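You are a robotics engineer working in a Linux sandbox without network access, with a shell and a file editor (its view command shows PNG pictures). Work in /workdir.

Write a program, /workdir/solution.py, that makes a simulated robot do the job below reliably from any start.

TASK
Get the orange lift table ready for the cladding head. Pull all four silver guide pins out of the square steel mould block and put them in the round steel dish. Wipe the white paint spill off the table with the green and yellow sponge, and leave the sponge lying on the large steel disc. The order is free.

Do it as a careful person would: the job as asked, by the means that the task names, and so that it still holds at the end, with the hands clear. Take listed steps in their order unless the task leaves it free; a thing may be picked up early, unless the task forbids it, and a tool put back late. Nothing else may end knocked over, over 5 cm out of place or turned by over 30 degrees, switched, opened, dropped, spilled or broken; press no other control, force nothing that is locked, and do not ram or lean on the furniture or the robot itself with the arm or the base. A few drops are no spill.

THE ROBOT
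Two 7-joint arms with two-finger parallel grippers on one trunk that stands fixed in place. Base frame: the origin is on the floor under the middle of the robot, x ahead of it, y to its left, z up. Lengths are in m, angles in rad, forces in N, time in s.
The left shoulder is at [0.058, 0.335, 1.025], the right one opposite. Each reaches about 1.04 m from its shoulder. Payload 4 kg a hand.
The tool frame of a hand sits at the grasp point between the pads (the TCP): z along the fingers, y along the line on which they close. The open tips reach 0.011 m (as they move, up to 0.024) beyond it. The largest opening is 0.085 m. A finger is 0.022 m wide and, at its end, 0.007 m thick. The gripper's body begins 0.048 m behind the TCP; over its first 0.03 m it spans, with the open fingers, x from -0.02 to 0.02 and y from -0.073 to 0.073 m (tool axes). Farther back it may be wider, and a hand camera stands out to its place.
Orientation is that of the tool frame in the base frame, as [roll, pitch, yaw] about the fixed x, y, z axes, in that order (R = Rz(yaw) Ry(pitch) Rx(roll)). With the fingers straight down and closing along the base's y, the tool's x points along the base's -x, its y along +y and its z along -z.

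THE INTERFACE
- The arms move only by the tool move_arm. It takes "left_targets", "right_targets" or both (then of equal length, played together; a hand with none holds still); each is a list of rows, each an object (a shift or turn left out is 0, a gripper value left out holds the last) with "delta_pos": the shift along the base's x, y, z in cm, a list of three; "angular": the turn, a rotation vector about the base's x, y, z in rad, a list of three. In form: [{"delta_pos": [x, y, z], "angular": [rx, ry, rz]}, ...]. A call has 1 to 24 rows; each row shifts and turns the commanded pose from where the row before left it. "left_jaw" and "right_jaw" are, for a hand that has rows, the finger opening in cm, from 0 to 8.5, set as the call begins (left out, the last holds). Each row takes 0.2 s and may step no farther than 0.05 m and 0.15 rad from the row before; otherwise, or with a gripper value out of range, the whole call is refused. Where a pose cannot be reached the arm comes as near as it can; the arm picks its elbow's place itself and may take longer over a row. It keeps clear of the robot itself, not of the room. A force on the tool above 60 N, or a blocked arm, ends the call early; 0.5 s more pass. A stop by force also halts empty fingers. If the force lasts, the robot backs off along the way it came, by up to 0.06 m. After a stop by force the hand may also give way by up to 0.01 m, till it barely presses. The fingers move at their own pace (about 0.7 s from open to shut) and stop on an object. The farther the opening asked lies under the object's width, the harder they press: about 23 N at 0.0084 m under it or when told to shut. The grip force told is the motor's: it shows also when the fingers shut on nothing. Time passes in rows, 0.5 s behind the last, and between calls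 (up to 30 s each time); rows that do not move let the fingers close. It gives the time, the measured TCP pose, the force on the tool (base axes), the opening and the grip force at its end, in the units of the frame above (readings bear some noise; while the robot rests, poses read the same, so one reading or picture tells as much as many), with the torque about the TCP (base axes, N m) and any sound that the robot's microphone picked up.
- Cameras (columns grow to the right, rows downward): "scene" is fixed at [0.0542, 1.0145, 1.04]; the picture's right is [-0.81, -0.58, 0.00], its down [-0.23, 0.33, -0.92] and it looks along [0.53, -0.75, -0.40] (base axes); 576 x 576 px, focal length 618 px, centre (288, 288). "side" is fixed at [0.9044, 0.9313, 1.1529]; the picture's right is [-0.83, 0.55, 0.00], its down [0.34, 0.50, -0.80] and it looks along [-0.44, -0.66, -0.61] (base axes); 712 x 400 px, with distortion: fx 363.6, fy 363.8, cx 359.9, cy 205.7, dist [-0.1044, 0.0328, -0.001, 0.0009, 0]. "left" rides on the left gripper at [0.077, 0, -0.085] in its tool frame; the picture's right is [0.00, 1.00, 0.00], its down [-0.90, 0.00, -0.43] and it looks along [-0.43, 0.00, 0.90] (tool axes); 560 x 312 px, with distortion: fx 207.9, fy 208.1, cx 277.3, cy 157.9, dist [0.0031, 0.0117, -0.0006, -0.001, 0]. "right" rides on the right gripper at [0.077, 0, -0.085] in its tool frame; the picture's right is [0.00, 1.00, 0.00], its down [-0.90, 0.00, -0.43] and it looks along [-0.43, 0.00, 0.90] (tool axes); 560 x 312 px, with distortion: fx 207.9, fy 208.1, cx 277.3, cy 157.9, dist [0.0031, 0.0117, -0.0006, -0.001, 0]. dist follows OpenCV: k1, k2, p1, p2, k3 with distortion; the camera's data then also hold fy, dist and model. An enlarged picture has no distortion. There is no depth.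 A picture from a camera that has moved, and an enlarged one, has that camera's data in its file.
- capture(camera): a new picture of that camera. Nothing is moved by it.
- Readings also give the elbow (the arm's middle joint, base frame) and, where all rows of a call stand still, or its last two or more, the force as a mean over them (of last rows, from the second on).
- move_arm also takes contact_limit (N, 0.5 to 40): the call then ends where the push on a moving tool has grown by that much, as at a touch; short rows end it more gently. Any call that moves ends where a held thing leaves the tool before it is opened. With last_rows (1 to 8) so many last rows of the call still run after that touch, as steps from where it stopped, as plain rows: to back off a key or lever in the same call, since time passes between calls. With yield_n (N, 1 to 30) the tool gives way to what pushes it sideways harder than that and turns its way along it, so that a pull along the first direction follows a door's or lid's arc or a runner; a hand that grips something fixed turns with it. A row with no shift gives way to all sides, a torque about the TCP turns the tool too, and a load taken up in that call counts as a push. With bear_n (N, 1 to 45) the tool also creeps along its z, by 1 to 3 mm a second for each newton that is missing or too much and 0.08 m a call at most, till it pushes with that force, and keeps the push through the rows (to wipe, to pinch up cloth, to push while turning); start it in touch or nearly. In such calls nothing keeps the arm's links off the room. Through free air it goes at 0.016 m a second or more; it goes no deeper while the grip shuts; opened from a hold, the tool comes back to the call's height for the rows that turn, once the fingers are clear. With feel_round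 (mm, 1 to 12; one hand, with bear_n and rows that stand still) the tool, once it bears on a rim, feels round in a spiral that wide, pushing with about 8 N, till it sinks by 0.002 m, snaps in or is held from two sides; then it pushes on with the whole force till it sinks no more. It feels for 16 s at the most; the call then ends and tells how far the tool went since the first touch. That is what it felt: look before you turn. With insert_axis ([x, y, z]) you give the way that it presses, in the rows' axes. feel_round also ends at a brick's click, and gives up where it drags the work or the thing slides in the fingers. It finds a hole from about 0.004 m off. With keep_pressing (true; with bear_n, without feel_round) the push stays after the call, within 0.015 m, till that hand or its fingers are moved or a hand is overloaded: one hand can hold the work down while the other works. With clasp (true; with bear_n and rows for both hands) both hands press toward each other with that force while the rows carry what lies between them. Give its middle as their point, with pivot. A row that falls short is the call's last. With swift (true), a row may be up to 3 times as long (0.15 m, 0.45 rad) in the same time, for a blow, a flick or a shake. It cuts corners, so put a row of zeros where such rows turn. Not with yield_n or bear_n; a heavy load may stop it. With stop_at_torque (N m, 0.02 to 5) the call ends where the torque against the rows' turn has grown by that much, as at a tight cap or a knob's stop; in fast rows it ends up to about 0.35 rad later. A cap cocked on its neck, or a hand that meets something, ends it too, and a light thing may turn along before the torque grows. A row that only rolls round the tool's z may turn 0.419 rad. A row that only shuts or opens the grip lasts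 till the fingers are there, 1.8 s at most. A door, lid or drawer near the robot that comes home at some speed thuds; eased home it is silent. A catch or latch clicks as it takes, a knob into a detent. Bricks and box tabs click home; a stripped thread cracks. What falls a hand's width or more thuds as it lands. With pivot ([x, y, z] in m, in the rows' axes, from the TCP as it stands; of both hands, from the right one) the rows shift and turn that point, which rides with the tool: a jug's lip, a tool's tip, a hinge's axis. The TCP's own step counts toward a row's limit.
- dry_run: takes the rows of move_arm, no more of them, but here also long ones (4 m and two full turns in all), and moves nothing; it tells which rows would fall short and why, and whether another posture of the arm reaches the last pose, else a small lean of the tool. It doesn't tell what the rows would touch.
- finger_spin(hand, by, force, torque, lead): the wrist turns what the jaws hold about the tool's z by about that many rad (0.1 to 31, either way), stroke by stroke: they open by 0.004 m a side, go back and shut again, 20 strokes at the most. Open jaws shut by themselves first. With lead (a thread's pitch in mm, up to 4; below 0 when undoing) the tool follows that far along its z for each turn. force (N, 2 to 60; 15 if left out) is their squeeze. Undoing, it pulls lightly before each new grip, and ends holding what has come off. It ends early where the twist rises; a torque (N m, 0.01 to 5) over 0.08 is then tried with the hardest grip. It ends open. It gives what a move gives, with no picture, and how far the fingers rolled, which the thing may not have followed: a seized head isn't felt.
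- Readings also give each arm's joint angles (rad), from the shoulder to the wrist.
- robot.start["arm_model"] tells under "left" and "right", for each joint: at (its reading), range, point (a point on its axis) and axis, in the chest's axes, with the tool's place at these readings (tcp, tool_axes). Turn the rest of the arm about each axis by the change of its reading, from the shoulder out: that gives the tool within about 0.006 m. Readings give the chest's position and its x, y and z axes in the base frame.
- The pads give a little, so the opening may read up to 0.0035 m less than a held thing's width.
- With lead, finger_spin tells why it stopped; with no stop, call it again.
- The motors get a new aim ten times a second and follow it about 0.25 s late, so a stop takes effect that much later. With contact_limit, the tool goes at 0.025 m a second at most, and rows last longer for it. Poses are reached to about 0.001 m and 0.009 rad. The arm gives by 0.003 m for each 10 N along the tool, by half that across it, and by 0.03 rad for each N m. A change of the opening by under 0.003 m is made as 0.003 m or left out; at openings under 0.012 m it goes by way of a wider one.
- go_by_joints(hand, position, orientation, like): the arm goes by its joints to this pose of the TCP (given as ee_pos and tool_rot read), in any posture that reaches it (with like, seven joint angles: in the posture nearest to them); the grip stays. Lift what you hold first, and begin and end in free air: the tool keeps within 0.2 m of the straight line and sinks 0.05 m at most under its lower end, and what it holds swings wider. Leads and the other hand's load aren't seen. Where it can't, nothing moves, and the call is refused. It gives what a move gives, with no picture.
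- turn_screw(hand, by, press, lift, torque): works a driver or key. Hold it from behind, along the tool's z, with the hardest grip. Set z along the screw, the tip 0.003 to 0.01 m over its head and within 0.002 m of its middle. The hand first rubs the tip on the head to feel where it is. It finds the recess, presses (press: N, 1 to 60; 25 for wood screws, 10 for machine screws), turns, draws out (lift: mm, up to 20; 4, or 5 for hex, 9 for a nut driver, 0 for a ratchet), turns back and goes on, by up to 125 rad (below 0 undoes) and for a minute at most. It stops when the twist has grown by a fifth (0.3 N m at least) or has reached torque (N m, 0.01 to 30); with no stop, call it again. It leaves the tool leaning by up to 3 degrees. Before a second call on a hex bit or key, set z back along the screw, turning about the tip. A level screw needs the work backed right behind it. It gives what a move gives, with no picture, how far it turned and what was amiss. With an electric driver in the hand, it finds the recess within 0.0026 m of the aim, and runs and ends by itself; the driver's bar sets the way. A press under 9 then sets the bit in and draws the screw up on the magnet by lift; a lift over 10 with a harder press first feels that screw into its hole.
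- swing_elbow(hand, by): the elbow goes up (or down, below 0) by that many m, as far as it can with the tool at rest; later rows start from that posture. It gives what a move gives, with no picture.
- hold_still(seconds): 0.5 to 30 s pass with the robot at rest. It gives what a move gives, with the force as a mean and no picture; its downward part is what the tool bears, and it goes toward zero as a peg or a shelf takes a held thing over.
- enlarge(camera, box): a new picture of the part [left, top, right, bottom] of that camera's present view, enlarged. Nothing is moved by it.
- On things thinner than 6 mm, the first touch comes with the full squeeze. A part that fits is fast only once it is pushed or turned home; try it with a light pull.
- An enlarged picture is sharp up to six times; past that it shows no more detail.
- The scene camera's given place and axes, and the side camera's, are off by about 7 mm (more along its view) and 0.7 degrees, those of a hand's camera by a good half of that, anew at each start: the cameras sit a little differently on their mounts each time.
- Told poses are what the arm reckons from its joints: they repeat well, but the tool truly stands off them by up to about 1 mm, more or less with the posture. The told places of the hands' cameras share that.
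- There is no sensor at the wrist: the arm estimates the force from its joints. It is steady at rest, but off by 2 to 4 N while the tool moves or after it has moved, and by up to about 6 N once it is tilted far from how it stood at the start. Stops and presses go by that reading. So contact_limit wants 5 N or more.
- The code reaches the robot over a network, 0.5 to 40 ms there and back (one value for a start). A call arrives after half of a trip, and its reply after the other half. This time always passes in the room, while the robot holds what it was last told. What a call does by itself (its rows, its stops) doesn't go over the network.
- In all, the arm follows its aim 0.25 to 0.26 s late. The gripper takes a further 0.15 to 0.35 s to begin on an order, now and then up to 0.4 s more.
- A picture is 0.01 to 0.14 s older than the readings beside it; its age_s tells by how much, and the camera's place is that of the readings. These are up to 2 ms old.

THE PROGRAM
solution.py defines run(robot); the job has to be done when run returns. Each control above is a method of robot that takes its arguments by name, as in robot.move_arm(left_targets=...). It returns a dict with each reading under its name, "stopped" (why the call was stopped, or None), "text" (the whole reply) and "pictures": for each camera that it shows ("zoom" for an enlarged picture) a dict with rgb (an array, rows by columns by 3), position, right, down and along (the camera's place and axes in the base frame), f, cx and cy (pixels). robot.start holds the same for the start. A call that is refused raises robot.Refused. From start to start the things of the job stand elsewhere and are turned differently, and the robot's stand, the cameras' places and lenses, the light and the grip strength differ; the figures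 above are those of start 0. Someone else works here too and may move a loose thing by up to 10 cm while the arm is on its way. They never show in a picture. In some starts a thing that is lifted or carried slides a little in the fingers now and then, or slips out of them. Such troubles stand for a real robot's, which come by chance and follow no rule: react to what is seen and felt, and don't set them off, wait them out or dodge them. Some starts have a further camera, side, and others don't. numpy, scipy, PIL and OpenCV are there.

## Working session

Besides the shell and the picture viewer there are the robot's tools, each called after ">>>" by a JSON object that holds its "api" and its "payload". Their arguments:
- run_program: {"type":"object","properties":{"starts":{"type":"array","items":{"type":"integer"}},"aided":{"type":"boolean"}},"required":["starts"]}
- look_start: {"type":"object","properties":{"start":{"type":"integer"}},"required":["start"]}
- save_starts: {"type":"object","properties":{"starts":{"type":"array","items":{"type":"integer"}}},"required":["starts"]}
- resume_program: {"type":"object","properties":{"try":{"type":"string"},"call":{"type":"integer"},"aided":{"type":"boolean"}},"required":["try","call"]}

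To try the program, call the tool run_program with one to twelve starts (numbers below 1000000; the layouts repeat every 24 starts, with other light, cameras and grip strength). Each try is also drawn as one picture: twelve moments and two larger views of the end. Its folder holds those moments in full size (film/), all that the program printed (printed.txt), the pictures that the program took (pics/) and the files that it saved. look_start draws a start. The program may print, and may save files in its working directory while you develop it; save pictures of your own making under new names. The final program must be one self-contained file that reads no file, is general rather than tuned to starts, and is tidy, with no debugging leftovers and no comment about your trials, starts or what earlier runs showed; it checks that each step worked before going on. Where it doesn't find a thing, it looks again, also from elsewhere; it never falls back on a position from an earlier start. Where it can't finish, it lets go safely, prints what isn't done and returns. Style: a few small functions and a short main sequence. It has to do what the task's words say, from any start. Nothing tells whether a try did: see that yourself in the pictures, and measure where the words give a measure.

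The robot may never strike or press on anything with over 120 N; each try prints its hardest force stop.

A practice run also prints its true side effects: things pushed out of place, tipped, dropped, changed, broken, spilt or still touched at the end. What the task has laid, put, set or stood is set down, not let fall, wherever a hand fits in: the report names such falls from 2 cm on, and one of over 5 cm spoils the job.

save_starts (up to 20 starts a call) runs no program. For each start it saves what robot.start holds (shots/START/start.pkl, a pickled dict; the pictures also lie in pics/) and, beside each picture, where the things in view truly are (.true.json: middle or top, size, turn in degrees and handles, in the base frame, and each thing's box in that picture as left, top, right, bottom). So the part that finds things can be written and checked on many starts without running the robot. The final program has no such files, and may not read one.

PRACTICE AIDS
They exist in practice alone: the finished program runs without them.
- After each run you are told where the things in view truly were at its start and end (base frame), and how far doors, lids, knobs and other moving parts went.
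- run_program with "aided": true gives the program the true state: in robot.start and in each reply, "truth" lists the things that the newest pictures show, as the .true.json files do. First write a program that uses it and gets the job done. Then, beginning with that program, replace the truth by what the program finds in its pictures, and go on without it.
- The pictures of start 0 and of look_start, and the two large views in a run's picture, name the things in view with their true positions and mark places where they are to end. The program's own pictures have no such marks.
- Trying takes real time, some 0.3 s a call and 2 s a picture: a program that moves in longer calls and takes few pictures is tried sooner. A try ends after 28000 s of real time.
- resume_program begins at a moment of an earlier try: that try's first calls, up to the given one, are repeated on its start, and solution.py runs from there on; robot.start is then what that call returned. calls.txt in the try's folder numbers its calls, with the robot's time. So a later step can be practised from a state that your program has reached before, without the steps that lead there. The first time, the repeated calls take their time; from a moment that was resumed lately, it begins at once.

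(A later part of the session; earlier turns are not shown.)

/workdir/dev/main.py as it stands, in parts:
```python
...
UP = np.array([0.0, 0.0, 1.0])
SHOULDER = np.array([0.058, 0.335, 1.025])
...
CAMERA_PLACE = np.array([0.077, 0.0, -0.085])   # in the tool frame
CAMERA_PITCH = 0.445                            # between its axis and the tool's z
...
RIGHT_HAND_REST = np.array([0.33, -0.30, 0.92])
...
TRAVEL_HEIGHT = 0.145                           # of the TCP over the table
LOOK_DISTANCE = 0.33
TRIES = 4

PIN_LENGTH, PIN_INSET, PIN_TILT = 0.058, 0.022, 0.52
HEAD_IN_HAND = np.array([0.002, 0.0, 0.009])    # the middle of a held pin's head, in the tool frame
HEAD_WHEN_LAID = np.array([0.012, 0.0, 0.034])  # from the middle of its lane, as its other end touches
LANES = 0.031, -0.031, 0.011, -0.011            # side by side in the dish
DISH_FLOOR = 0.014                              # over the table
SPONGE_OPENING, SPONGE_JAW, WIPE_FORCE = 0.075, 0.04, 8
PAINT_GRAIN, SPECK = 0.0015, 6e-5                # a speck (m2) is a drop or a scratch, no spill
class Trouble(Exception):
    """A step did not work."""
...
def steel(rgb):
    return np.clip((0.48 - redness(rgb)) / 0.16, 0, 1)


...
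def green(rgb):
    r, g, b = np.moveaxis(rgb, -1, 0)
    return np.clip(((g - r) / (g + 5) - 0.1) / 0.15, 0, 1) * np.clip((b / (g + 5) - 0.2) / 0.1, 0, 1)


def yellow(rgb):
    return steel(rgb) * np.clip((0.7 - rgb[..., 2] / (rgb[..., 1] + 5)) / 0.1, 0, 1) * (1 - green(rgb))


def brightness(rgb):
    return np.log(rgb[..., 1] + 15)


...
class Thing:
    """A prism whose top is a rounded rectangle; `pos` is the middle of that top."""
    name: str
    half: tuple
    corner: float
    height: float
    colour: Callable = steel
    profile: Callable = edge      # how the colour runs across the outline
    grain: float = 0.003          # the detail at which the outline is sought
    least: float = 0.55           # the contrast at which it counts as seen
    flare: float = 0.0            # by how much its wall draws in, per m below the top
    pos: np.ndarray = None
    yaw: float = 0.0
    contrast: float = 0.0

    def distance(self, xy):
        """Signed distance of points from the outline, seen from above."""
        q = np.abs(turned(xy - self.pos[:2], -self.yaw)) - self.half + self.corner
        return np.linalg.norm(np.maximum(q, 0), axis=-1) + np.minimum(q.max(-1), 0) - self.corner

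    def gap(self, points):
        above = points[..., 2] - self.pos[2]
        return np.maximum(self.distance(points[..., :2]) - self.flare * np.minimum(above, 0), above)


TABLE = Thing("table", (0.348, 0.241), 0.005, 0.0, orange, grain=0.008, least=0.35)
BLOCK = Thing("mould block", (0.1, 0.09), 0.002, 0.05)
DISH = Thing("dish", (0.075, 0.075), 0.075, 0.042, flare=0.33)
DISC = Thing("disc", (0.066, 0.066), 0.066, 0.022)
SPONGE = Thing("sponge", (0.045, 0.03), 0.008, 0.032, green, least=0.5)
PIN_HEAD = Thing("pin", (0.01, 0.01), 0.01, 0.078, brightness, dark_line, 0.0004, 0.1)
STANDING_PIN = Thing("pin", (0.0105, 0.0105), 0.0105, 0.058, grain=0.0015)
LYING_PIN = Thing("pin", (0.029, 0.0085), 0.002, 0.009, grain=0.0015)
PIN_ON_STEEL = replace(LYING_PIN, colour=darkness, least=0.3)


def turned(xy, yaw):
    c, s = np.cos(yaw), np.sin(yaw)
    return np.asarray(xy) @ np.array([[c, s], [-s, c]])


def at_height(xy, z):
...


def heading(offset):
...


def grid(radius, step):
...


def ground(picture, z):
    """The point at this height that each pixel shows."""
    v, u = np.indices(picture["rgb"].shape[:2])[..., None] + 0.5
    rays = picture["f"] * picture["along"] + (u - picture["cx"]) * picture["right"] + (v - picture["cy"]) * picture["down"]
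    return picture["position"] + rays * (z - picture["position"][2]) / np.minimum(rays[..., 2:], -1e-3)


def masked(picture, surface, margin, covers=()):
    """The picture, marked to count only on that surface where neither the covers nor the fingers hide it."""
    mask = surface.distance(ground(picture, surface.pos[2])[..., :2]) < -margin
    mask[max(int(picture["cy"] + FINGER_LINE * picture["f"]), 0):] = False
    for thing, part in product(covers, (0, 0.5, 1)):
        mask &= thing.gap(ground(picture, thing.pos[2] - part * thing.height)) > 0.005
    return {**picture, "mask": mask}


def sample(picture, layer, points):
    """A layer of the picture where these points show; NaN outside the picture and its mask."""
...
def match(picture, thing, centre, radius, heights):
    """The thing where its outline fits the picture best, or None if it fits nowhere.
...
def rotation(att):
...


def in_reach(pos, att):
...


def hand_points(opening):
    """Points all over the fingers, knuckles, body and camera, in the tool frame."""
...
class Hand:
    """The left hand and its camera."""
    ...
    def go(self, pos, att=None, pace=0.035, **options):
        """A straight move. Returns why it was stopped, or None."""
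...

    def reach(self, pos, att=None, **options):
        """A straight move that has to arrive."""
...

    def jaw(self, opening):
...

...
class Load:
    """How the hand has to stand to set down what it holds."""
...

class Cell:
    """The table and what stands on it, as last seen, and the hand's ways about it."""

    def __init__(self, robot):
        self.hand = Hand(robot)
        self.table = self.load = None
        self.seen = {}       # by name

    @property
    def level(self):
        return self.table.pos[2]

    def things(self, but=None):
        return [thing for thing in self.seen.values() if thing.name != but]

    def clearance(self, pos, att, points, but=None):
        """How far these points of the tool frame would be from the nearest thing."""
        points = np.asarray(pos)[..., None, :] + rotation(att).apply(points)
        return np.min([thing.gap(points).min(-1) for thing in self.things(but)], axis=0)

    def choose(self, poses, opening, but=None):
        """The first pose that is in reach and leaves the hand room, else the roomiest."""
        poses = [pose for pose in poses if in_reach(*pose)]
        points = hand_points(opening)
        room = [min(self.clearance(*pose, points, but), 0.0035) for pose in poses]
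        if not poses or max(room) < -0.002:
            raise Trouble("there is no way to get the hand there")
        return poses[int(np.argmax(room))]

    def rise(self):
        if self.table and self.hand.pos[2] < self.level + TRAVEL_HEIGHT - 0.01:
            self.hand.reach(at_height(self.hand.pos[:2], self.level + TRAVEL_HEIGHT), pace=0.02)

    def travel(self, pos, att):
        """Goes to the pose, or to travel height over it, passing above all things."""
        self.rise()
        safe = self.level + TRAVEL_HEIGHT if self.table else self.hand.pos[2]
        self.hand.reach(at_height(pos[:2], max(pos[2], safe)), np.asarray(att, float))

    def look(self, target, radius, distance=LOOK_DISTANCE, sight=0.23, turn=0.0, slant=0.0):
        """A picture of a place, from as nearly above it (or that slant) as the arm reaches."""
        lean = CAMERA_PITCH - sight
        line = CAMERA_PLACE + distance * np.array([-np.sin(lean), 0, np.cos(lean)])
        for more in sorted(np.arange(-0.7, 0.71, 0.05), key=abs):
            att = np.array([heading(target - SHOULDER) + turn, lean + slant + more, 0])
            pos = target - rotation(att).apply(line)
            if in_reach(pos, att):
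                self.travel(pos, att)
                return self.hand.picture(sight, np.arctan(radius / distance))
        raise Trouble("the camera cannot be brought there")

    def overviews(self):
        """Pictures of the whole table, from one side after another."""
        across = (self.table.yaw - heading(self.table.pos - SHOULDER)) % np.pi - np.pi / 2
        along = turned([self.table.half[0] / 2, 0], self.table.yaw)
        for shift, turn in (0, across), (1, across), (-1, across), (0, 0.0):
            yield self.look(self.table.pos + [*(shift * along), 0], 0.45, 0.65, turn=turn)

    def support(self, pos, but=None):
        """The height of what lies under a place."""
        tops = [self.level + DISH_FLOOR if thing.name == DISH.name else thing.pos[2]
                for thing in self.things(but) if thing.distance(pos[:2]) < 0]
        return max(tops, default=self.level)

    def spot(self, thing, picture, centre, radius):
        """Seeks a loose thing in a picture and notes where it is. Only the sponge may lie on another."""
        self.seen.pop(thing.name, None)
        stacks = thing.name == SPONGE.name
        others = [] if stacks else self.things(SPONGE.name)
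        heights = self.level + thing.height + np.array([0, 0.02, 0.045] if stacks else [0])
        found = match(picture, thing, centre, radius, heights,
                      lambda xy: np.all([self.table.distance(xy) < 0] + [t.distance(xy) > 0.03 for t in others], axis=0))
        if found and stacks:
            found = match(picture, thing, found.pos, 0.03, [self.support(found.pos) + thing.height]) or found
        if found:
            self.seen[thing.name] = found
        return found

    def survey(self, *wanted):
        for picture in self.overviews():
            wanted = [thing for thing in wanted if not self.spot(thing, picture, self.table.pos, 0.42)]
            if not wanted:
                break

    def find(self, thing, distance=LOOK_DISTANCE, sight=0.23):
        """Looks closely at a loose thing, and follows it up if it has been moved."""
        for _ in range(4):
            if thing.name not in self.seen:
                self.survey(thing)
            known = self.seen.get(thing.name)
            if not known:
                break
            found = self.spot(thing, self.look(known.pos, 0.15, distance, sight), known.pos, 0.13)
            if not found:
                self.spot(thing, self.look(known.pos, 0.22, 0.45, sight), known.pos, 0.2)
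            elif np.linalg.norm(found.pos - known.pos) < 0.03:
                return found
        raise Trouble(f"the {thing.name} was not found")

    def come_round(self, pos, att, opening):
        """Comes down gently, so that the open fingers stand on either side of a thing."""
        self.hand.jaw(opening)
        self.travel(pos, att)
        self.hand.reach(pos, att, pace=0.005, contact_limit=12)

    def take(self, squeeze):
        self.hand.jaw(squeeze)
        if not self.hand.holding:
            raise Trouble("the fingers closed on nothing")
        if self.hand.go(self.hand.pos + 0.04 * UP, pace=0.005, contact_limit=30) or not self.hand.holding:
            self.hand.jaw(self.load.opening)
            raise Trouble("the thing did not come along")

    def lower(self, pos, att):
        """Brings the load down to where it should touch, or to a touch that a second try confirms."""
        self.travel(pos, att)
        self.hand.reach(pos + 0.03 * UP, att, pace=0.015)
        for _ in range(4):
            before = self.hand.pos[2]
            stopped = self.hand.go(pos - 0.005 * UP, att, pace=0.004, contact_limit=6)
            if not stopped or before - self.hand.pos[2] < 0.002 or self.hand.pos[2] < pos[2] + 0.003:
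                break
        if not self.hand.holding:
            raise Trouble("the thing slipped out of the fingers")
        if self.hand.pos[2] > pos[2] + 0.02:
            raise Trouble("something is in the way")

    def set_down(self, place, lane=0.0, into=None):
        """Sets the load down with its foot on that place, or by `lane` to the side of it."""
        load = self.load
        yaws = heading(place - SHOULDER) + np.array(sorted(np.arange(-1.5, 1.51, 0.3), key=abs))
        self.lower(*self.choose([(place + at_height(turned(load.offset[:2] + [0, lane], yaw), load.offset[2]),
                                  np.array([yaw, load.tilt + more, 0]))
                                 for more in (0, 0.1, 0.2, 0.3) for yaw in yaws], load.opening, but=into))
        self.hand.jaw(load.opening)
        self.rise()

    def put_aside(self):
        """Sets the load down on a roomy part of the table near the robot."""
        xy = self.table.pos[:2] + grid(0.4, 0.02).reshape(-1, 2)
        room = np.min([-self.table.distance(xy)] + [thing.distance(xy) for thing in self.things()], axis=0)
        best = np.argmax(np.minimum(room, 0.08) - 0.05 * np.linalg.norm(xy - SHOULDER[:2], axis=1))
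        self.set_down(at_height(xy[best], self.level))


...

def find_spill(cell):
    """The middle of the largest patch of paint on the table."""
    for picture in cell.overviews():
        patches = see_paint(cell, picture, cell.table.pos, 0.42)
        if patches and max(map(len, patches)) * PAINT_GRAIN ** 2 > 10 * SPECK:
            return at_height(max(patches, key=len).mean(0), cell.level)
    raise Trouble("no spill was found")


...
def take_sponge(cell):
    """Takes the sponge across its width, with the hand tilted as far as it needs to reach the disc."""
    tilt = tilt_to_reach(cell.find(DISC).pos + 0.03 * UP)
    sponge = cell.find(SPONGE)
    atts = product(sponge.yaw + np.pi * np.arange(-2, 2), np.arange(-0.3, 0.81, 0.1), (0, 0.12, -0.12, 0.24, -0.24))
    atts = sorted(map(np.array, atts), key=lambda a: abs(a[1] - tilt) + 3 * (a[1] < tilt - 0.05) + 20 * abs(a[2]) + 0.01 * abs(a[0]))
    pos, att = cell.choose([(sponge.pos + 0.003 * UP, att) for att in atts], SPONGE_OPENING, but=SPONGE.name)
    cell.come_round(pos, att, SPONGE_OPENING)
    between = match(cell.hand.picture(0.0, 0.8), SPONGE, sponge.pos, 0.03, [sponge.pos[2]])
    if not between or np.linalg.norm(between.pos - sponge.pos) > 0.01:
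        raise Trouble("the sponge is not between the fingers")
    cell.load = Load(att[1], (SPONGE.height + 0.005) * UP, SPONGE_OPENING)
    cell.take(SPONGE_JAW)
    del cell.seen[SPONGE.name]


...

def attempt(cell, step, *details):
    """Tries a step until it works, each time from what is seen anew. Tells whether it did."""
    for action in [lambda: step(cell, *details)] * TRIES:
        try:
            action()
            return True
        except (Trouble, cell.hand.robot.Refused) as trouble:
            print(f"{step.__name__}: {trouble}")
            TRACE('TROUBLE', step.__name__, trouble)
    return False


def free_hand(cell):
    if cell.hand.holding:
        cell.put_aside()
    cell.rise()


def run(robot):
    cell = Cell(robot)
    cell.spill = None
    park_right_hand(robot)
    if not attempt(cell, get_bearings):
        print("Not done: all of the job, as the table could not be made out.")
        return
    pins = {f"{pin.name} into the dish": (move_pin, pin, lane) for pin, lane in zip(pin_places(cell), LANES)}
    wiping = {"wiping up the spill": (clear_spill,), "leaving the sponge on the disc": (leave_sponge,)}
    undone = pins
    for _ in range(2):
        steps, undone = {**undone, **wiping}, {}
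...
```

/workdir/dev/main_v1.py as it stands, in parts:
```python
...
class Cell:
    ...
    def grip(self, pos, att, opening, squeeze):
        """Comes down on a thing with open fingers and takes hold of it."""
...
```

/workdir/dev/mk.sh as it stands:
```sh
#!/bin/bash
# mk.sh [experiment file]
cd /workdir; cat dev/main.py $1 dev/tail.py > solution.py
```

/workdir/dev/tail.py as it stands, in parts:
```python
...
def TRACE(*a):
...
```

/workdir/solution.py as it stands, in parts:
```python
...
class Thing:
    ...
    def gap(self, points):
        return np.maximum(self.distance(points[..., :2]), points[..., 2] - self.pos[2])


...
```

View /workdir/dev/a.png

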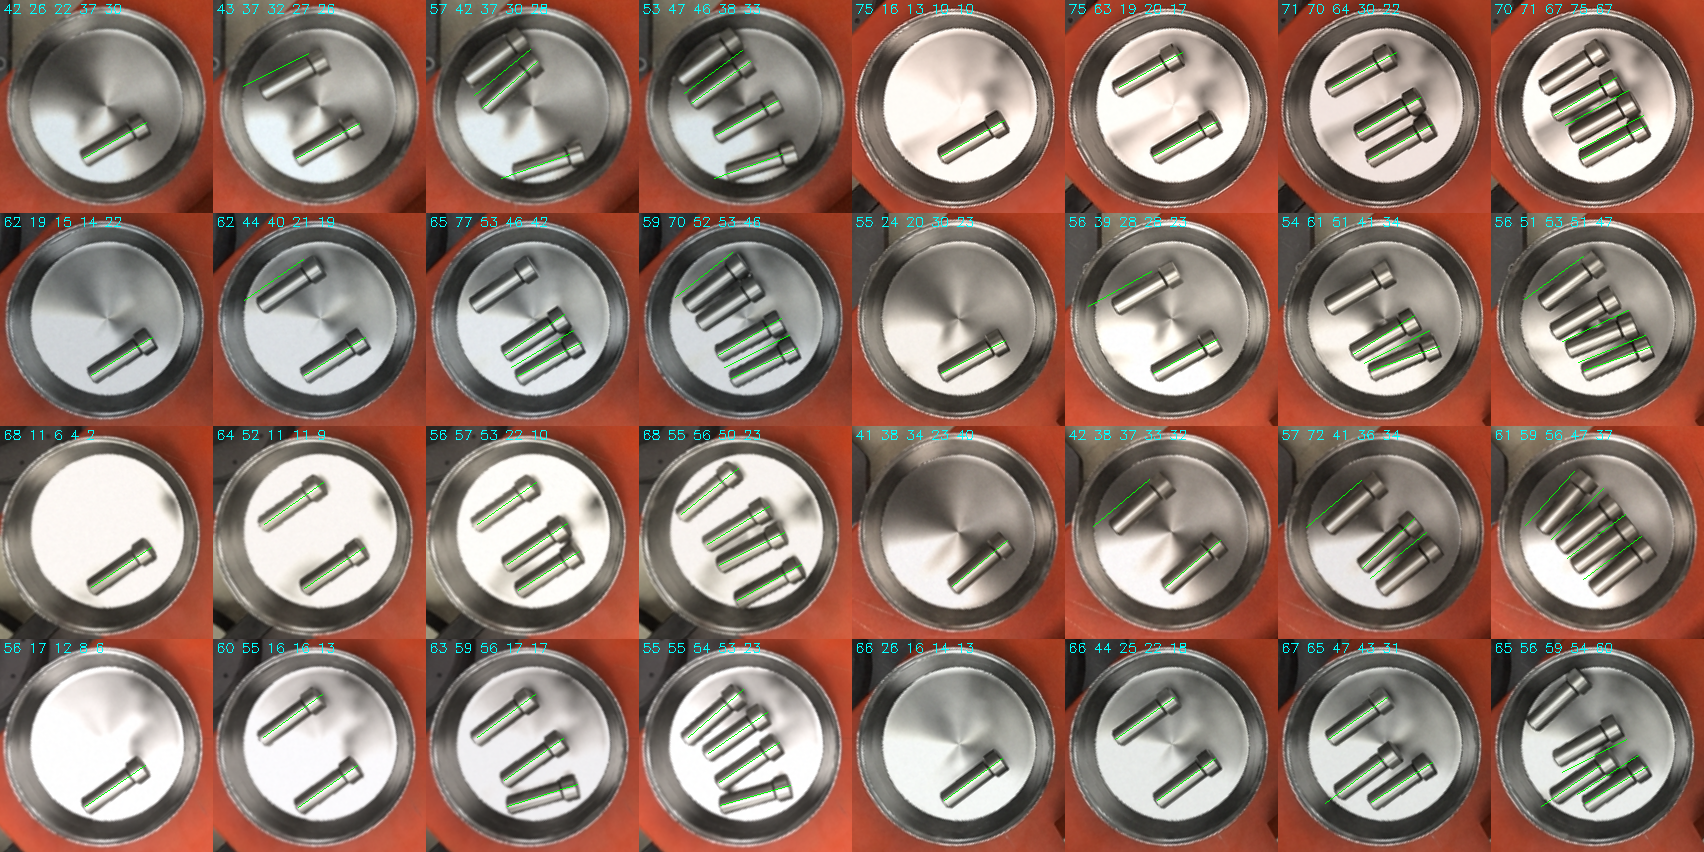

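```bash
cd /workdir; python - <<'E'
s=open('dev/main.py').read()
def rep(a,b,n=1):
    global s
    assert s.count(a)>=1,a
    s=s.replace(a,b) if n==0 else s.replace(a,b,n)
rep('''    flare: float = 0.0            # by how much its wall draws in, per m below the top
''','''    taper: float = 0.0            # by how much the wall draws in at the foot
''')
rep('''        above = points[..., 2] - self.pos[2]
        return np.maximum(self.distance(points[..., :2]) - self.flare * np.minimum(above, 0), above)
''','''        return np.maximum(self.distance(points[..., :2]), points[..., 2] - self.pos[2])
''')
rep('flare=0.33','taper=0.014')
rep('''LYING_PIN = Thing("pin", (0.029, 0.0085), 0.002, 0.009, grain=0.0015)
PIN_ON_STEEL = replace(LYING_PIN, colour=darkness, least=0.3)
''','''LYING_PIN = Thing("pin", (0.029, 0.0085), 0.002, 0.009, grain=0.002, least=0.5)
PIN_ON_BLOCK = replace(LYING_PIN, colour=darkness, least=0.33)
''')
rep('''def yellow(rgb):
    return steel(rgb) * np.clip((0.7 - rgb[..., 2] / (rgb[..., 1] + 5)) / 0.1, 0, 1) * (1 - green(rgb))
''','''def yellow(rgb):
    return steel(rgb) * np.clip((0.74 - rgb[..., 2] / (rgb[..., 1] + 5)) / 0.1, 0, 1)
''')
rep('''    """The point at this height that each pixel shows."""''','''    """The place at this height that each pixel shows."""''')
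rep('''    return picture["position"] + rays * (z - picture["position"][2]) / np.minimum(rays[..., 2:], -1e-3)''',
'''    return picture["position"][:2] + rays[..., :2] * (z - picture["position"][2]) / np.minimum(rays[..., 2:], -1e-3)''')
rep('''def masked(picture, surface, margin, covers=()):''','''def masked(picture, surface, covers=(), margin=0.006):''')
rep('''surface.distance(ground(picture, surface.pos[2])[..., :2]) < -margin''','''surface.distance(ground(picture, surface.pos[2])) < -margin''')
rep('''thing.gap(ground(picture, thing.pos[2] - part * thing.height)) > 0.005''','''thing.distance(ground(picture, thing.pos[2] - part * thing.height)) > 0.005 - part * thing.taper''')
rep('''HEAD_IN_HAND = np.array([0.002, 0.0, 0.009])''','''HEAD_IN_HAND = np.array([0.002, 0.0, 0.013])''')
rep('''PIN_LENGTH, PIN_INSET, PIN_TILT = 0.058, 0.022, 0.52''','''PIN_INSET, PIN_TILT = 0.022, 0.52''')
rep('TRIES = 4','TRIES = 5')

a=s.index('class Cell:')
s=s[:a]+'''class Cell:
    """The table and what stands on it, as last seen, and the hand's ways about it."""

    def __init__(self, robot):
        self.hand = Hand(robot)
        self.table = self.load = self.spill = self.dish_view = None
        self.seen = {}       # the things, by name
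        self.pins = []       # as they stand in the block

    @property
    def level(self):
        return self.table.pos[2]

    def things(self, but=None):
        return [thing for thing in self.seen.values() if thing.name != but]

    def clearance(self, pos, att, points, but=None):
        """How far these points of the tool frame would be from the nearest thing."""
        points = np.asarray(pos)[..., None, :] + rotation(att).apply(points)
        return np.min([thing.gap(points).min(-1) for thing in self.things(but)], axis=0)

    def choose(self, grips, but=None):
        """The first (place, attitude, opening) that is in reach and leaves the hand room, else the roomiest."""
        grips = [grip for grip in grips if in_reach(*grip[:2])]
        room = [min(self.clearance(pos, att, hand_points(opening), but), 0.0035) for pos, att, opening in grips]
        if not grips or max(room) < -0.002:
            raise Trouble("there is no way to get the hand there")
        return grips[int(np.argmax(room))]

    def rise(self):
        if self.table and self.hand.pos[2] < self.level + TRAVEL_HEIGHT - 0.01:
            self.hand.reach(at_height(self.hand.pos[:2], self.level + TRAVEL_HEIGHT), pace=0.02)

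    def travel(self, pos, att):
        """Goes to the pose, or to travel height over it, passing above all things."""
        self.rise()
        safe = self.level + TRAVEL_HEIGHT if self.table else self.hand.pos[2]
        self.hand.reach(at_height(pos[:2], max(pos[2], safe)), np.asarray(att, float))

    def look(self, target, radius, distance=0.33, sight=0.23, turn=0.0, slant=0.0):
        """A picture of a place, from as nearly above it (or that slant) as the arm reaches."""
        lean = CAMERA_PITCH - sight
        line = CAMERA_PLACE + distance * np.array([-np.sin(lean), 0, np.cos(lean)])
        for more in sorted(np.arange(-0.7, 0.71, 0.05), key=abs):
            att = np.array([heading(target - SHOULDER) + turn, lean + slant + more, 0])
            pos = target - rotation(att).apply(line)
            if in_reach(pos, att):
                self.travel(pos, att)
                return self.hand.picture(sight, np.arctan(radius / distance))
        raise Trouble("the camera cannot be brought there")

    def overviews(self):
        """Pictures of the whole table, from one side after another."""
        across = (self.table.yaw - heading(self.table.pos - SHOULDER)) % np.pi - np.pi / 2
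        along = turned([self.table.half[0] / 2, 0], self.table.yaw)
        for shift, turn in (0, across), (1, across), (-1, across), (0, 0.0):
            yield self.look(self.table.pos + [*(shift * along), 0], 0.45, 0.65, turn=turn)

    def spot_sponge(self, picture, centre, radius):
        """The sponge may lie on another thing, and with either side up."""
        for colour in green, yellow:
            rough = match(picture, replace(SPONGE, colour=colour), centre, radius,
                          self.level + SPONGE.height + np.array([0, 0.02, 0.045]))
            if rough:
                under = [thing.pos[2] for thing in self.things() if thing.distance(rough.pos[:2]) < 0]
                return match(picture, rough, rough.pos, 0.03, [max([self.level, *under]) + SPONGE.height]) or rough
        return None

    def spot(self, thing, picture, centre, radius):
        """Seeks a loose thing in a picture and notes where it is."""
        self.seen.pop(thing.name, None)
        if thing is SPONGE:
            found = self.spot_sponge(masked(picture, self.table), centre, radius)
        else:
            found = match(masked(picture, self.table, self.things()), thing, centre, radius, [self.level + thing.height])
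        if found:
            self.seen[thing.name] = found
        return found

    def survey(self, *wanted):
        for picture in self.overviews():
            wanted = [thing for thing in wanted if not self.spot(thing, picture, self.table.pos, 0.42)]
            if not wanted:
                break

    def find(self, thing, **view):
        """Looks closely at a loose thing, and follows it up if it has been moved."""
        for _ in range(4):
            if thing.name not in self.seen:
                self.survey(thing)
            known = self.seen.get(thing.name)
            if not known:
                break
            found = self.spot(thing, self.look(known.pos, 0.15, **view), known.pos, 0.13)
            if found and np.linalg.norm(found.pos - known.pos) < 0.03:
                return found
            if not found:
                self.spot(thing, self.look(known.pos, 0.22, 0.45, 0.38), known.pos, 0.2)
        raise Trouble(f"the {thing.name} was not found")

    def come_round(self, pos, att, opening):
        """Comes down gently, so that the open fingers stand on either side of a thing."""
        self.hand.jaw(opening)
        self.travel(pos, att)
        self.hand.reach(pos, att, pace=0.005, contact_limit=12)

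    def take(self, thing, load, squeeze=0.0):
        """Shuts the fingers on the thing and lifts it a little."""
        self.load = load
        self.hand.jaw(squeeze)
        if not self.hand.holding:
            raise Trouble("the fingers closed on nothing")
        if self.hand.go(self.hand.pos + 0.04 * UP, pace=0.005, contact_limit=30) or not self.hand.holding:
            self.hand.jaw(load.opening)
            raise Trouble(f"the {thing.name} did not come along")
        self.seen.pop(thing.name, None)

    def lower(self, pos, att):
        """Brings the load down to where it should touch, or to a touch that a second try confirms."""
        self.travel(pos, att)
        self.hand.reach(pos + 0.03 * UP, att, pace=0.015)
        for _ in range(4):
            before = self.hand.pos[2]
            stopped = self.hand.go(pos - 0.005 * UP, att, pace=0.004, contact_limit=6)
            if not stopped or before - self.hand.pos[2] < 0.002 or self.hand.pos[2] < pos[2] + 0.003:
                break
        if not self.hand.holding:
            raise Trouble("the thing slipped out of the fingers")
        if self.hand.pos[2] > pos[2] + 0.022:
            raise Trouble("something is in the way")

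    def set_down(self, place, lane=0.0, into=None):
        """Sets the load down with its foot on that place, or by `lane` to the side of it."""
        load = self.load
        yaws = heading(place - SHOULDER) + np.array(sorted(np.arange(-1.5, 1.51, 0.3), key=abs))
        grips = [(place + at_height(turned(load.offset[:2] + [0, lane], yaw), load.offset[2]),
                  np.array([yaw, load.tilt + more, 0]), load.opening) for more in (0, 0.1, 0.2, 0.3) for yaw in yaws]
        self.lower(*self.choose(grips, but=into)[:2])
        self.hand.jaw(load.opening)
        self.rise()

    def free_hand(self):
        """Sets what the hand holds down on a roomy part of the table near the robot."""
        if self.hand.holding:
            xy = self.table.pos[:2] + grid(0.4, 0.02).reshape(-1, 2)
            room = [-self.table.distance(xy)] + [thing.distance(xy) for thing in self.things()]
            if self.spill is not None:
                room.append(np.linalg.norm(xy - self.spill[:2], axis=1) - 0.05)
            best = np.argmax(np.minimum(np.min(room, axis=0), 0.08) - 0.05 * np.linalg.norm(xy - SHOULDER[:2], axis=1))
            self.set_down(at_height(xy[best], self.level))
        self.rise()


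# ---------------------------------------------------------------- getting the bearings

def park_right_hand(hand):
    shift = (RIGHT_HAND_REST - hand.reading["right_ee_pos"]) * 100
    hand.reading = hand.robot.move_arm(right_targets=[dict(delta_pos=(shift / 16).tolist())] * 16)


def find_table(cell):
    """Looks down in front of the shoulder, and from there to either side. Returns the block."""
    for side in 0.0, -0.25, 0.25:
        place = SHOULDER + [0.5, side, -0.5]
        picture = cell.look(place, 0.6, 0.6)
        table = match(picture, TABLE, place, 0.35, place[2] + np.arange(-0.2, 0.21, 0.025))
        block = table and match(masked(picture, table), BLOCK, table.pos, 0.35,
                                table.pos[2] + BLOCK.height + np.arange(-0.04, 0.041, 0.02))
        if block:
            cell.table = table
            return block
    raise Trouble("the table with the mould block was not found")


def calibrate(cell, block):
    """Views of the block from several sides give its true place, the table's height and the camera's offset."""
    terms, places = [], []
    for turn, slant in (0, 0), (1.5, -0.35), (0, 0.4), (-1.5, -0.35), (0, -0.35):
        picture = cell.look(block.pos, 0.16, turn=turn, slant=slant)
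        seen = match(picture, BLOCK, block.pos, 0.05, block.pos[2] + np.arange(-0.02, 0.021, 0.01))
        if seen:
            block = seen
            terms.append(np.hstack([np.eye(3), -rotation(cell.hand.att).as_matrix()]))
            places.append(seen.pos)
    if len(places) < 4:
        raise Trouble("the mould block could not be measured")
    solution = np.linalg.lstsq(np.vstack(terms), np.hstack(places), rcond=None)[0]
    TRACE('calib', solution, np.vstack(terms) @ solution - np.hstack(places))
    cell.hand.mount_error += solution[3:]
    cell.seen[BLOCK.name] = replace(block, pos=solution[:3])
    cell.table.pos[2] = solution[2] - BLOCK.height
    cell.table = match(next(cell.overviews()), TABLE, cell.table.pos, 0.04, [cell.level]) or cell.table


def note_pins(cell):
    """The pins stand in the block's corners. The one nearest to the dish comes first."""
    block = cell.seen[BLOCK.name]
    corners = block.pos[:2] + turned(np.subtract(BLOCK.half, PIN_INSET) * list(product((1, -1), repeat=2)), block.yaw)
    corners = sorted(corners, key=lambda xy: np.linalg.norm(xy - cell.seen.get(DISH.name, block).pos[:2]))
    cell.pins = [replace(PIN_HEAD, name=f"pin {k + 1}", pos=at_height(xy, cell.level + PIN_HEAD.height))
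                 for k, xy in enumerate(corners)]
    cell.seen.update({pin.name: pin for pin in cell.pins})


def get_bearings(cell):
    park_right_hand(cell.hand)
    calibrate(cell, find_table(cell))
    cell.survey(DISH, DISC, SPONGE)
    note_pins(cell)


# ---------------------------------------------------------------- the pins

def see_head(cell, pin):
    """The head of the pin if it stands in its hole. An empty hole is much darker than the block."""
    for turn in 0.0, 0.8:
        picture = cell.look(pin.pos, 0.04, turn=turn)
        head = match(picture, pin, pin.pos, 0.012, [pin.pos[2]])
        if head:
            places = at_height(head.pos[:2] + grid(0.014, 0.001), head.pos[2])
            light = sample(picture, brightness(picture["rgb"].astype("f4")), places)
            TRACE('pin light', np.median(light[10:19, 10:19]) - np.median(light))
            return head if np.median(light[10:19, 10:19]) - np.median(light) > -0.4 else None
    return None


def pull_pin(cell, head):
    """Takes an upright pin with the hand tilted, so that it can be laid down by tilting back."""
    yaws = heading(head.pos - SHOULDER) + np.array([0, 0.4, -0.4, 0.8, -0.8, 1.2, -1.2])
    atts = [np.array([yaw, PIN_TILT, 0]) for yaw in yaws]
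    grips = [(head.pos - 0.005 * UP - rotation(att).apply(HEAD_IN_HAND), att, opening)
             for opening in (0.05, 0.034) for att in atts]
    cell.come_round(*cell.choose(grips, but=head.name))
    cell.take(head, Load(-PIN_TILT, HEAD_WHEN_LAID - rotation([0, -PIN_TILT, 0]).apply(HEAD_IN_HAND), 0.03))


def pick_up_pin(cell, pin):
    """Takes a lying pin across its shaft. Where there is no room for that, it is moved into the open by its ends."""
    grips = []
    for (opening, turn), tilt, half in product([(0.05, 0), (0.032, 0), (0.075, np.pi / 2)], (0, 0.3, -0.3, 0.6, -0.6), range(-2, 2)):
        att = np.array([pin.yaw + turn + half * np.pi, tilt, 0])
        grips.append((pin.pos - rotation(att).apply([-0.012 * tilt, 0, 0.018]), att, opening))
    pos, att, opening = cell.choose(grips, but=pin.name)
    cell.come_round(pos, att, opening)
    by_ends = opening > 2 * pin.half[0]
    offset = at_height(turned((pos - pin.pos)[:2], -att[0]), pos[2] - pin.pos[2] + pin.height)
    cell.take(pin, Load(att[1], offset, opening if by_ends else 0.03))
    if by_ends:
        cell.free_hand()
        raise Trouble("the pin had to be moved into the open first")


def look_over_block(cell):
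    """A pin that lies on the block, or None. Notes the new places if the block has been moved."""
    block = cell.seen[BLOCK.name]
    picture = cell.look(block.pos, 0.2, 0.4, 0.3)
    now = match(picture, BLOCK, block.pos, 0.13, [block.pos[2]])
    if now and np.linalg.norm(now.pos - block.pos) > 0.008:
        turn = (now.yaw - block.yaw + np.pi / 4) % (np.pi / 2) - np.pi / 4
        for pin in cell.pins:
            pin.pos[:2] = now.pos[:2] + turned((pin.pos - block.pos)[:2], turn)
        cell.seen[BLOCK.name] = now
        raise Trouble("the mould block has been moved")
    return match(masked(picture, block, cell.pins, 0.002), PIN_ON_BLOCK, block.pos, 0.14, [block.pos[2] + PIN_ON_BLOCK.height])


def look_over_table(cell):
    """A pin that lies or stands on the table, or None."""
    cell.survey(DISH, DISC, SPONGE)
    for picture in cell.overviews():
        rough = match(masked(picture, cell.table, cell.things()), LYING_PIN, cell.table.pos, 0.4, [cell.level + LYING_PIN.height])
        if rough:
            picture = masked(cell.look(rough.pos, 0.08), cell.table, cell.things())
            found = [match(picture, kind, rough.pos, 0.05, [cell.level + kind.height]) for kind in (LYING_PIN, STANDING_PIN)]
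            return max(filter(None, found), key=lambda pin: pin.contrast, default=rough)
    return None


def fetch_pin(cell, pin):
    """Takes the pin from its hole, or from where it has fallen outside the dish. Tells whether it was there."""
    cell.seen.pop(LYING_PIN.name, None)
    found = see_head(cell, pin)
    if not found:
        cell.seen.pop(pin.name, None)
        found = look_over_block(cell) or look_over_table(cell)
    if found:
        cell.seen.setdefault(found.name, found)
        (pick_up_pin if found.half == LYING_PIN.half else pull_pin)(cell, found)
    return bool(found)


def see_into_dish(cell):
    """The brightness all over the floor of the dish."""
    dish = cell.find(DISH)
    picture = cell.look(dish.pos, 0.08)
    xy = grid(0.06, 0.002).reshape(-1, 2)
    places = at_height(dish.pos[:2] + xy[np.linalg.norm(xy, axis=1) < 0.058], cell.level + DISH_FLOOR + LYING_PIN.height)
    view = sample(picture, cv2.GaussianBlur(brightness(picture["rgb"].astype("f4")), (0, 0), 2), places)
    return view - np.median(brightness(picture["rgb"].astype("f4")))


def move_pin(cell, pin, lane):
    """Lays one pin in the dish and sees that it is there."""
    if cell.dish_view is None:
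        cell.dish_view = see_into_dish(cell)
    if cell.hand.holding or fetch_pin(cell, pin):
        dish = cell.find(DISH, distance=0.2, slant=-0.73)
        cell.set_down(at_height(dish.pos[:2], cell.level + DISH_FLOOR), lane, into=DISH.name)
    view = see_into_dish(cell)
    TRACE('dish change', [round(float(np.mean(np.abs(view - cell.dish_view) > t)), 3) for t in (0.15, 0.25, 0.35)])
    if np.mean(np.abs(view - cell.dish_view) > 0.25) < 0.025:
        raise Trouble("the pin is not to be seen in the dish")
    cell.dish_view = view


# ---------------------------------------------------------------- the spill and the sponge

def see_paint(cell, picture, centre, radius):
    """The places on the bare table that are whiter than the table, patch by patch."""
    picture = masked(picture, cell.table, cell.things(), 0.012)
    xy = centre[:2] + grid(radius, PAINT_GRAIN)
    r, g, b = [sample(picture, picture["rgb"][..., k].astype("f4"), at_height(xy, cell.level)) for k in range(3)]
    paint = r > 0.7 * np.nanmedian(r)
    for blue, least in (b / (r + 5), 0.15), (b / (g + 5), 0.08):
        paint &= blue > np.nanpercentile(blue, 30) + least
    count, labels = cv2.connectedComponents(cv2.morphologyEx(paint.astype("u1"), cv2.MORPH_OPEN, np.ones((2, 2))))
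    TRACE('paint', sorted([int((labels == k).sum() * 2.25) for k in range(1, count)])[::-1][:8])
    return [xy[labels == k] for k in range(1, count) if np.sum(labels == k) * PAINT_GRAIN ** 2 > SPECK]


'''+s[s.index('def find_spill(cell):'):]
rep('''    pos, att = cell.choose([(sponge.pos + 0.003 * UP, att) for att in atts], SPONGE_OPENING, but=SPONGE.name)
    cell.come_round(pos, att, SPONGE_OPENING)
    between = match(cell.hand.picture(0.0, 0.8), SPONGE, sponge.pos, 0.03, [sponge.pos[2]])
''','''    pos, att, opening = cell.choose([(sponge.pos + 0.003 * UP, att, SPONGE_OPENING) for att in atts], but=SPONGE.name)
    cell.come_round(pos, att, opening)
    between = match(cell.hand.picture(0.0, 0.8), sponge, sponge.pos, 0.03, [sponge.pos[2]])
''')
rep('''    cell.load = Load(att[1], (SPONGE.height + 0.005) * UP, SPONGE_OPENING)
    cell.take(SPONGE_JAW)
    del cell.seen[SPONGE.name]
''','''    cell.take(sponge, Load(att[1], (SPONGE.height + 0.005) * UP, opening), SPONGE_JAW)
''')
rep('LOOK_DISTANCE = 0.33\n','')
s=s[:s.index('def attempt(')]+'''def attempt(cell, step, *details):
    """Tries a step until it works, each time from what is seen anew. Tells whether it did."""
    for tried in range(TRIES):
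        try:
            if tried == 2:      # a fresh grip may help
                cell.free_hand()
            step(cell, *details)
            return True
        except (Trouble, cell.hand.robot.Refused) as trouble:
            print(f"{step.__name__}: {trouble}")
            TRACE('TROUBLE', step.__name__, trouble)
    return False


def run(robot):
    cell = Cell(robot)
    if not attempt(cell, get_bearings):
        print("Not done: all of the job, as the table could not be made out.")
        return
    undone = {f"{pin.name} into the dish": (move_pin, pin, lane) for pin, lane in zip(cell.pins, LANES)}
    wiping = {"wiping up the spill": (clear_spill,), "leaving the sponge on the disc": (leave_sponge,)}
    for _ in range(2):      # the second round makes up for what failed and looks the table over
        steps, undone = {**undone, **wiping}, {}
        for name, step in steps.items():
            if not attempt(cell, *step):
                undone[name] = step
                attempt(cell, Cell.free_hand)
    print("Not done: " + ", ".join(undone) if undone else "Done.")
'''
open('dev/main.py','w').write(s)
E
python -c "
import sys; sys.path.insert(0,'dev')
import main"; wc -l dev/main.py; python -m pyflakes dev/main.py 2>&1 | grep -v TRACE
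```

```text
771 dev/main.py
python3.13: No module named pyflakes
```

```bash
cd /workdir; cat > dev/x3.py <<'E'

# ---- experiment: injected slips and stale beliefs
import inspect, os
_plain = run
def run(robot):
    rng = np.random.default_rng(int(robot.start['left_ee_pos'][0] * 1e4) + int(robot.start['pictures']['left']['rgb'].sum()) % 1000)
    st = dict(plan=None, pins=0, sponge=0, moves=0)
    follow, take, find, fetch = Hand.follow, Cell.take, Cell.find, fetch_pin
    def take2(self, thing, load, squeeze=0.0):
        st['plan'] = None
        take(self, thing, load, squeeze)
        if thing.name == 'sponge':
            if st['sponge'] < 1 and rng.random() < 0.5: st['sponge'] += 1; st['plan'] = [rng.uniform(0.02, 0.5), 8.5]
        elif st['pins'] < 2 and thing.name != 'pin' and rng.random() < 0.6:
            st['pins'] += 1
            st['plan'] = [0.025 + rng.uniform(0.0, 0.55) * np.linalg.norm((self.seen['dish'].pos - thing.pos)[:2]), 4.5]
    def follow2(self, points, att=None, **options):
        if st['plan'] and self.holding and not options:
            run_ = np.cumsum(np.linalg.norm(np.diff([self.pos, *points], axis=0), axis=1))
            if run_[-1] < st['plan'][0]: st['plan'][0] -= run_[-1]
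            else:
                part = st['plan'][0] / run_[-1]; jaw = st['plan'][1]; st['plan'] = None
                a = None if att is None else self.att + part * (att - self.att)
                self.go(self.pos + part * (points[-1] - self.pos), a)
                self.jaw(jaw / 100); self.jaw(jaw / 100)
                TRACE('DROP at', self.pos, [(t['name'][:6], t['centre'], t.get('tilt')) for t in self.reading.get('truth', []) if t['name'] in ('guide pin', 'sponge')])
                return 'the held thing left the tool'
        return follow(self, points, att, **options)
    def find2(self, thing, **view):
        if thing.name in self.seen and st['moves'] < 3 and rng.random() < 0.15:
            t = self.seen[thing.name]
            for _ in range(20):
                d = turned([rng.uniform(0.05, 0.1), 0], rng.uniform(0, 6.28))
                if self.table.distance(t.pos[:2] + d) < -0.04 and all(o.distance(t.pos[:2] + d) > t.half[0] for o in self.things(t.name)):
                    self.seen[thing.name] = replace(t, pos=t.pos + [*d, 0]); st['moves'] += 1
                    TRACE('FAKEMOVE', thing.name, d, view); break
        return find(self, thing, **view)
    def fetch2(cell, pin):
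        if pin.name == 'pin 3' and 'block' not in st and rng.random() < 0.25:
            st['block'] = d = turned([rng.uniform(0.02, 0.08), 0], rng.uniform(0, 6.28))
            for t in cell.pins + [cell.seen[BLOCK.name]]: t.pos[:2] += d
            TRACE('FAKEMOVE block', d)
        return fetch(cell, pin)
    Hand.follow, Cell.take, Cell.find = follow2, take2, find2
    globals()['fetch_pin'] = fetch2
    _plain(robot)
E
dev/mk.sh dev/x3.py
```

```text
(no output)
```

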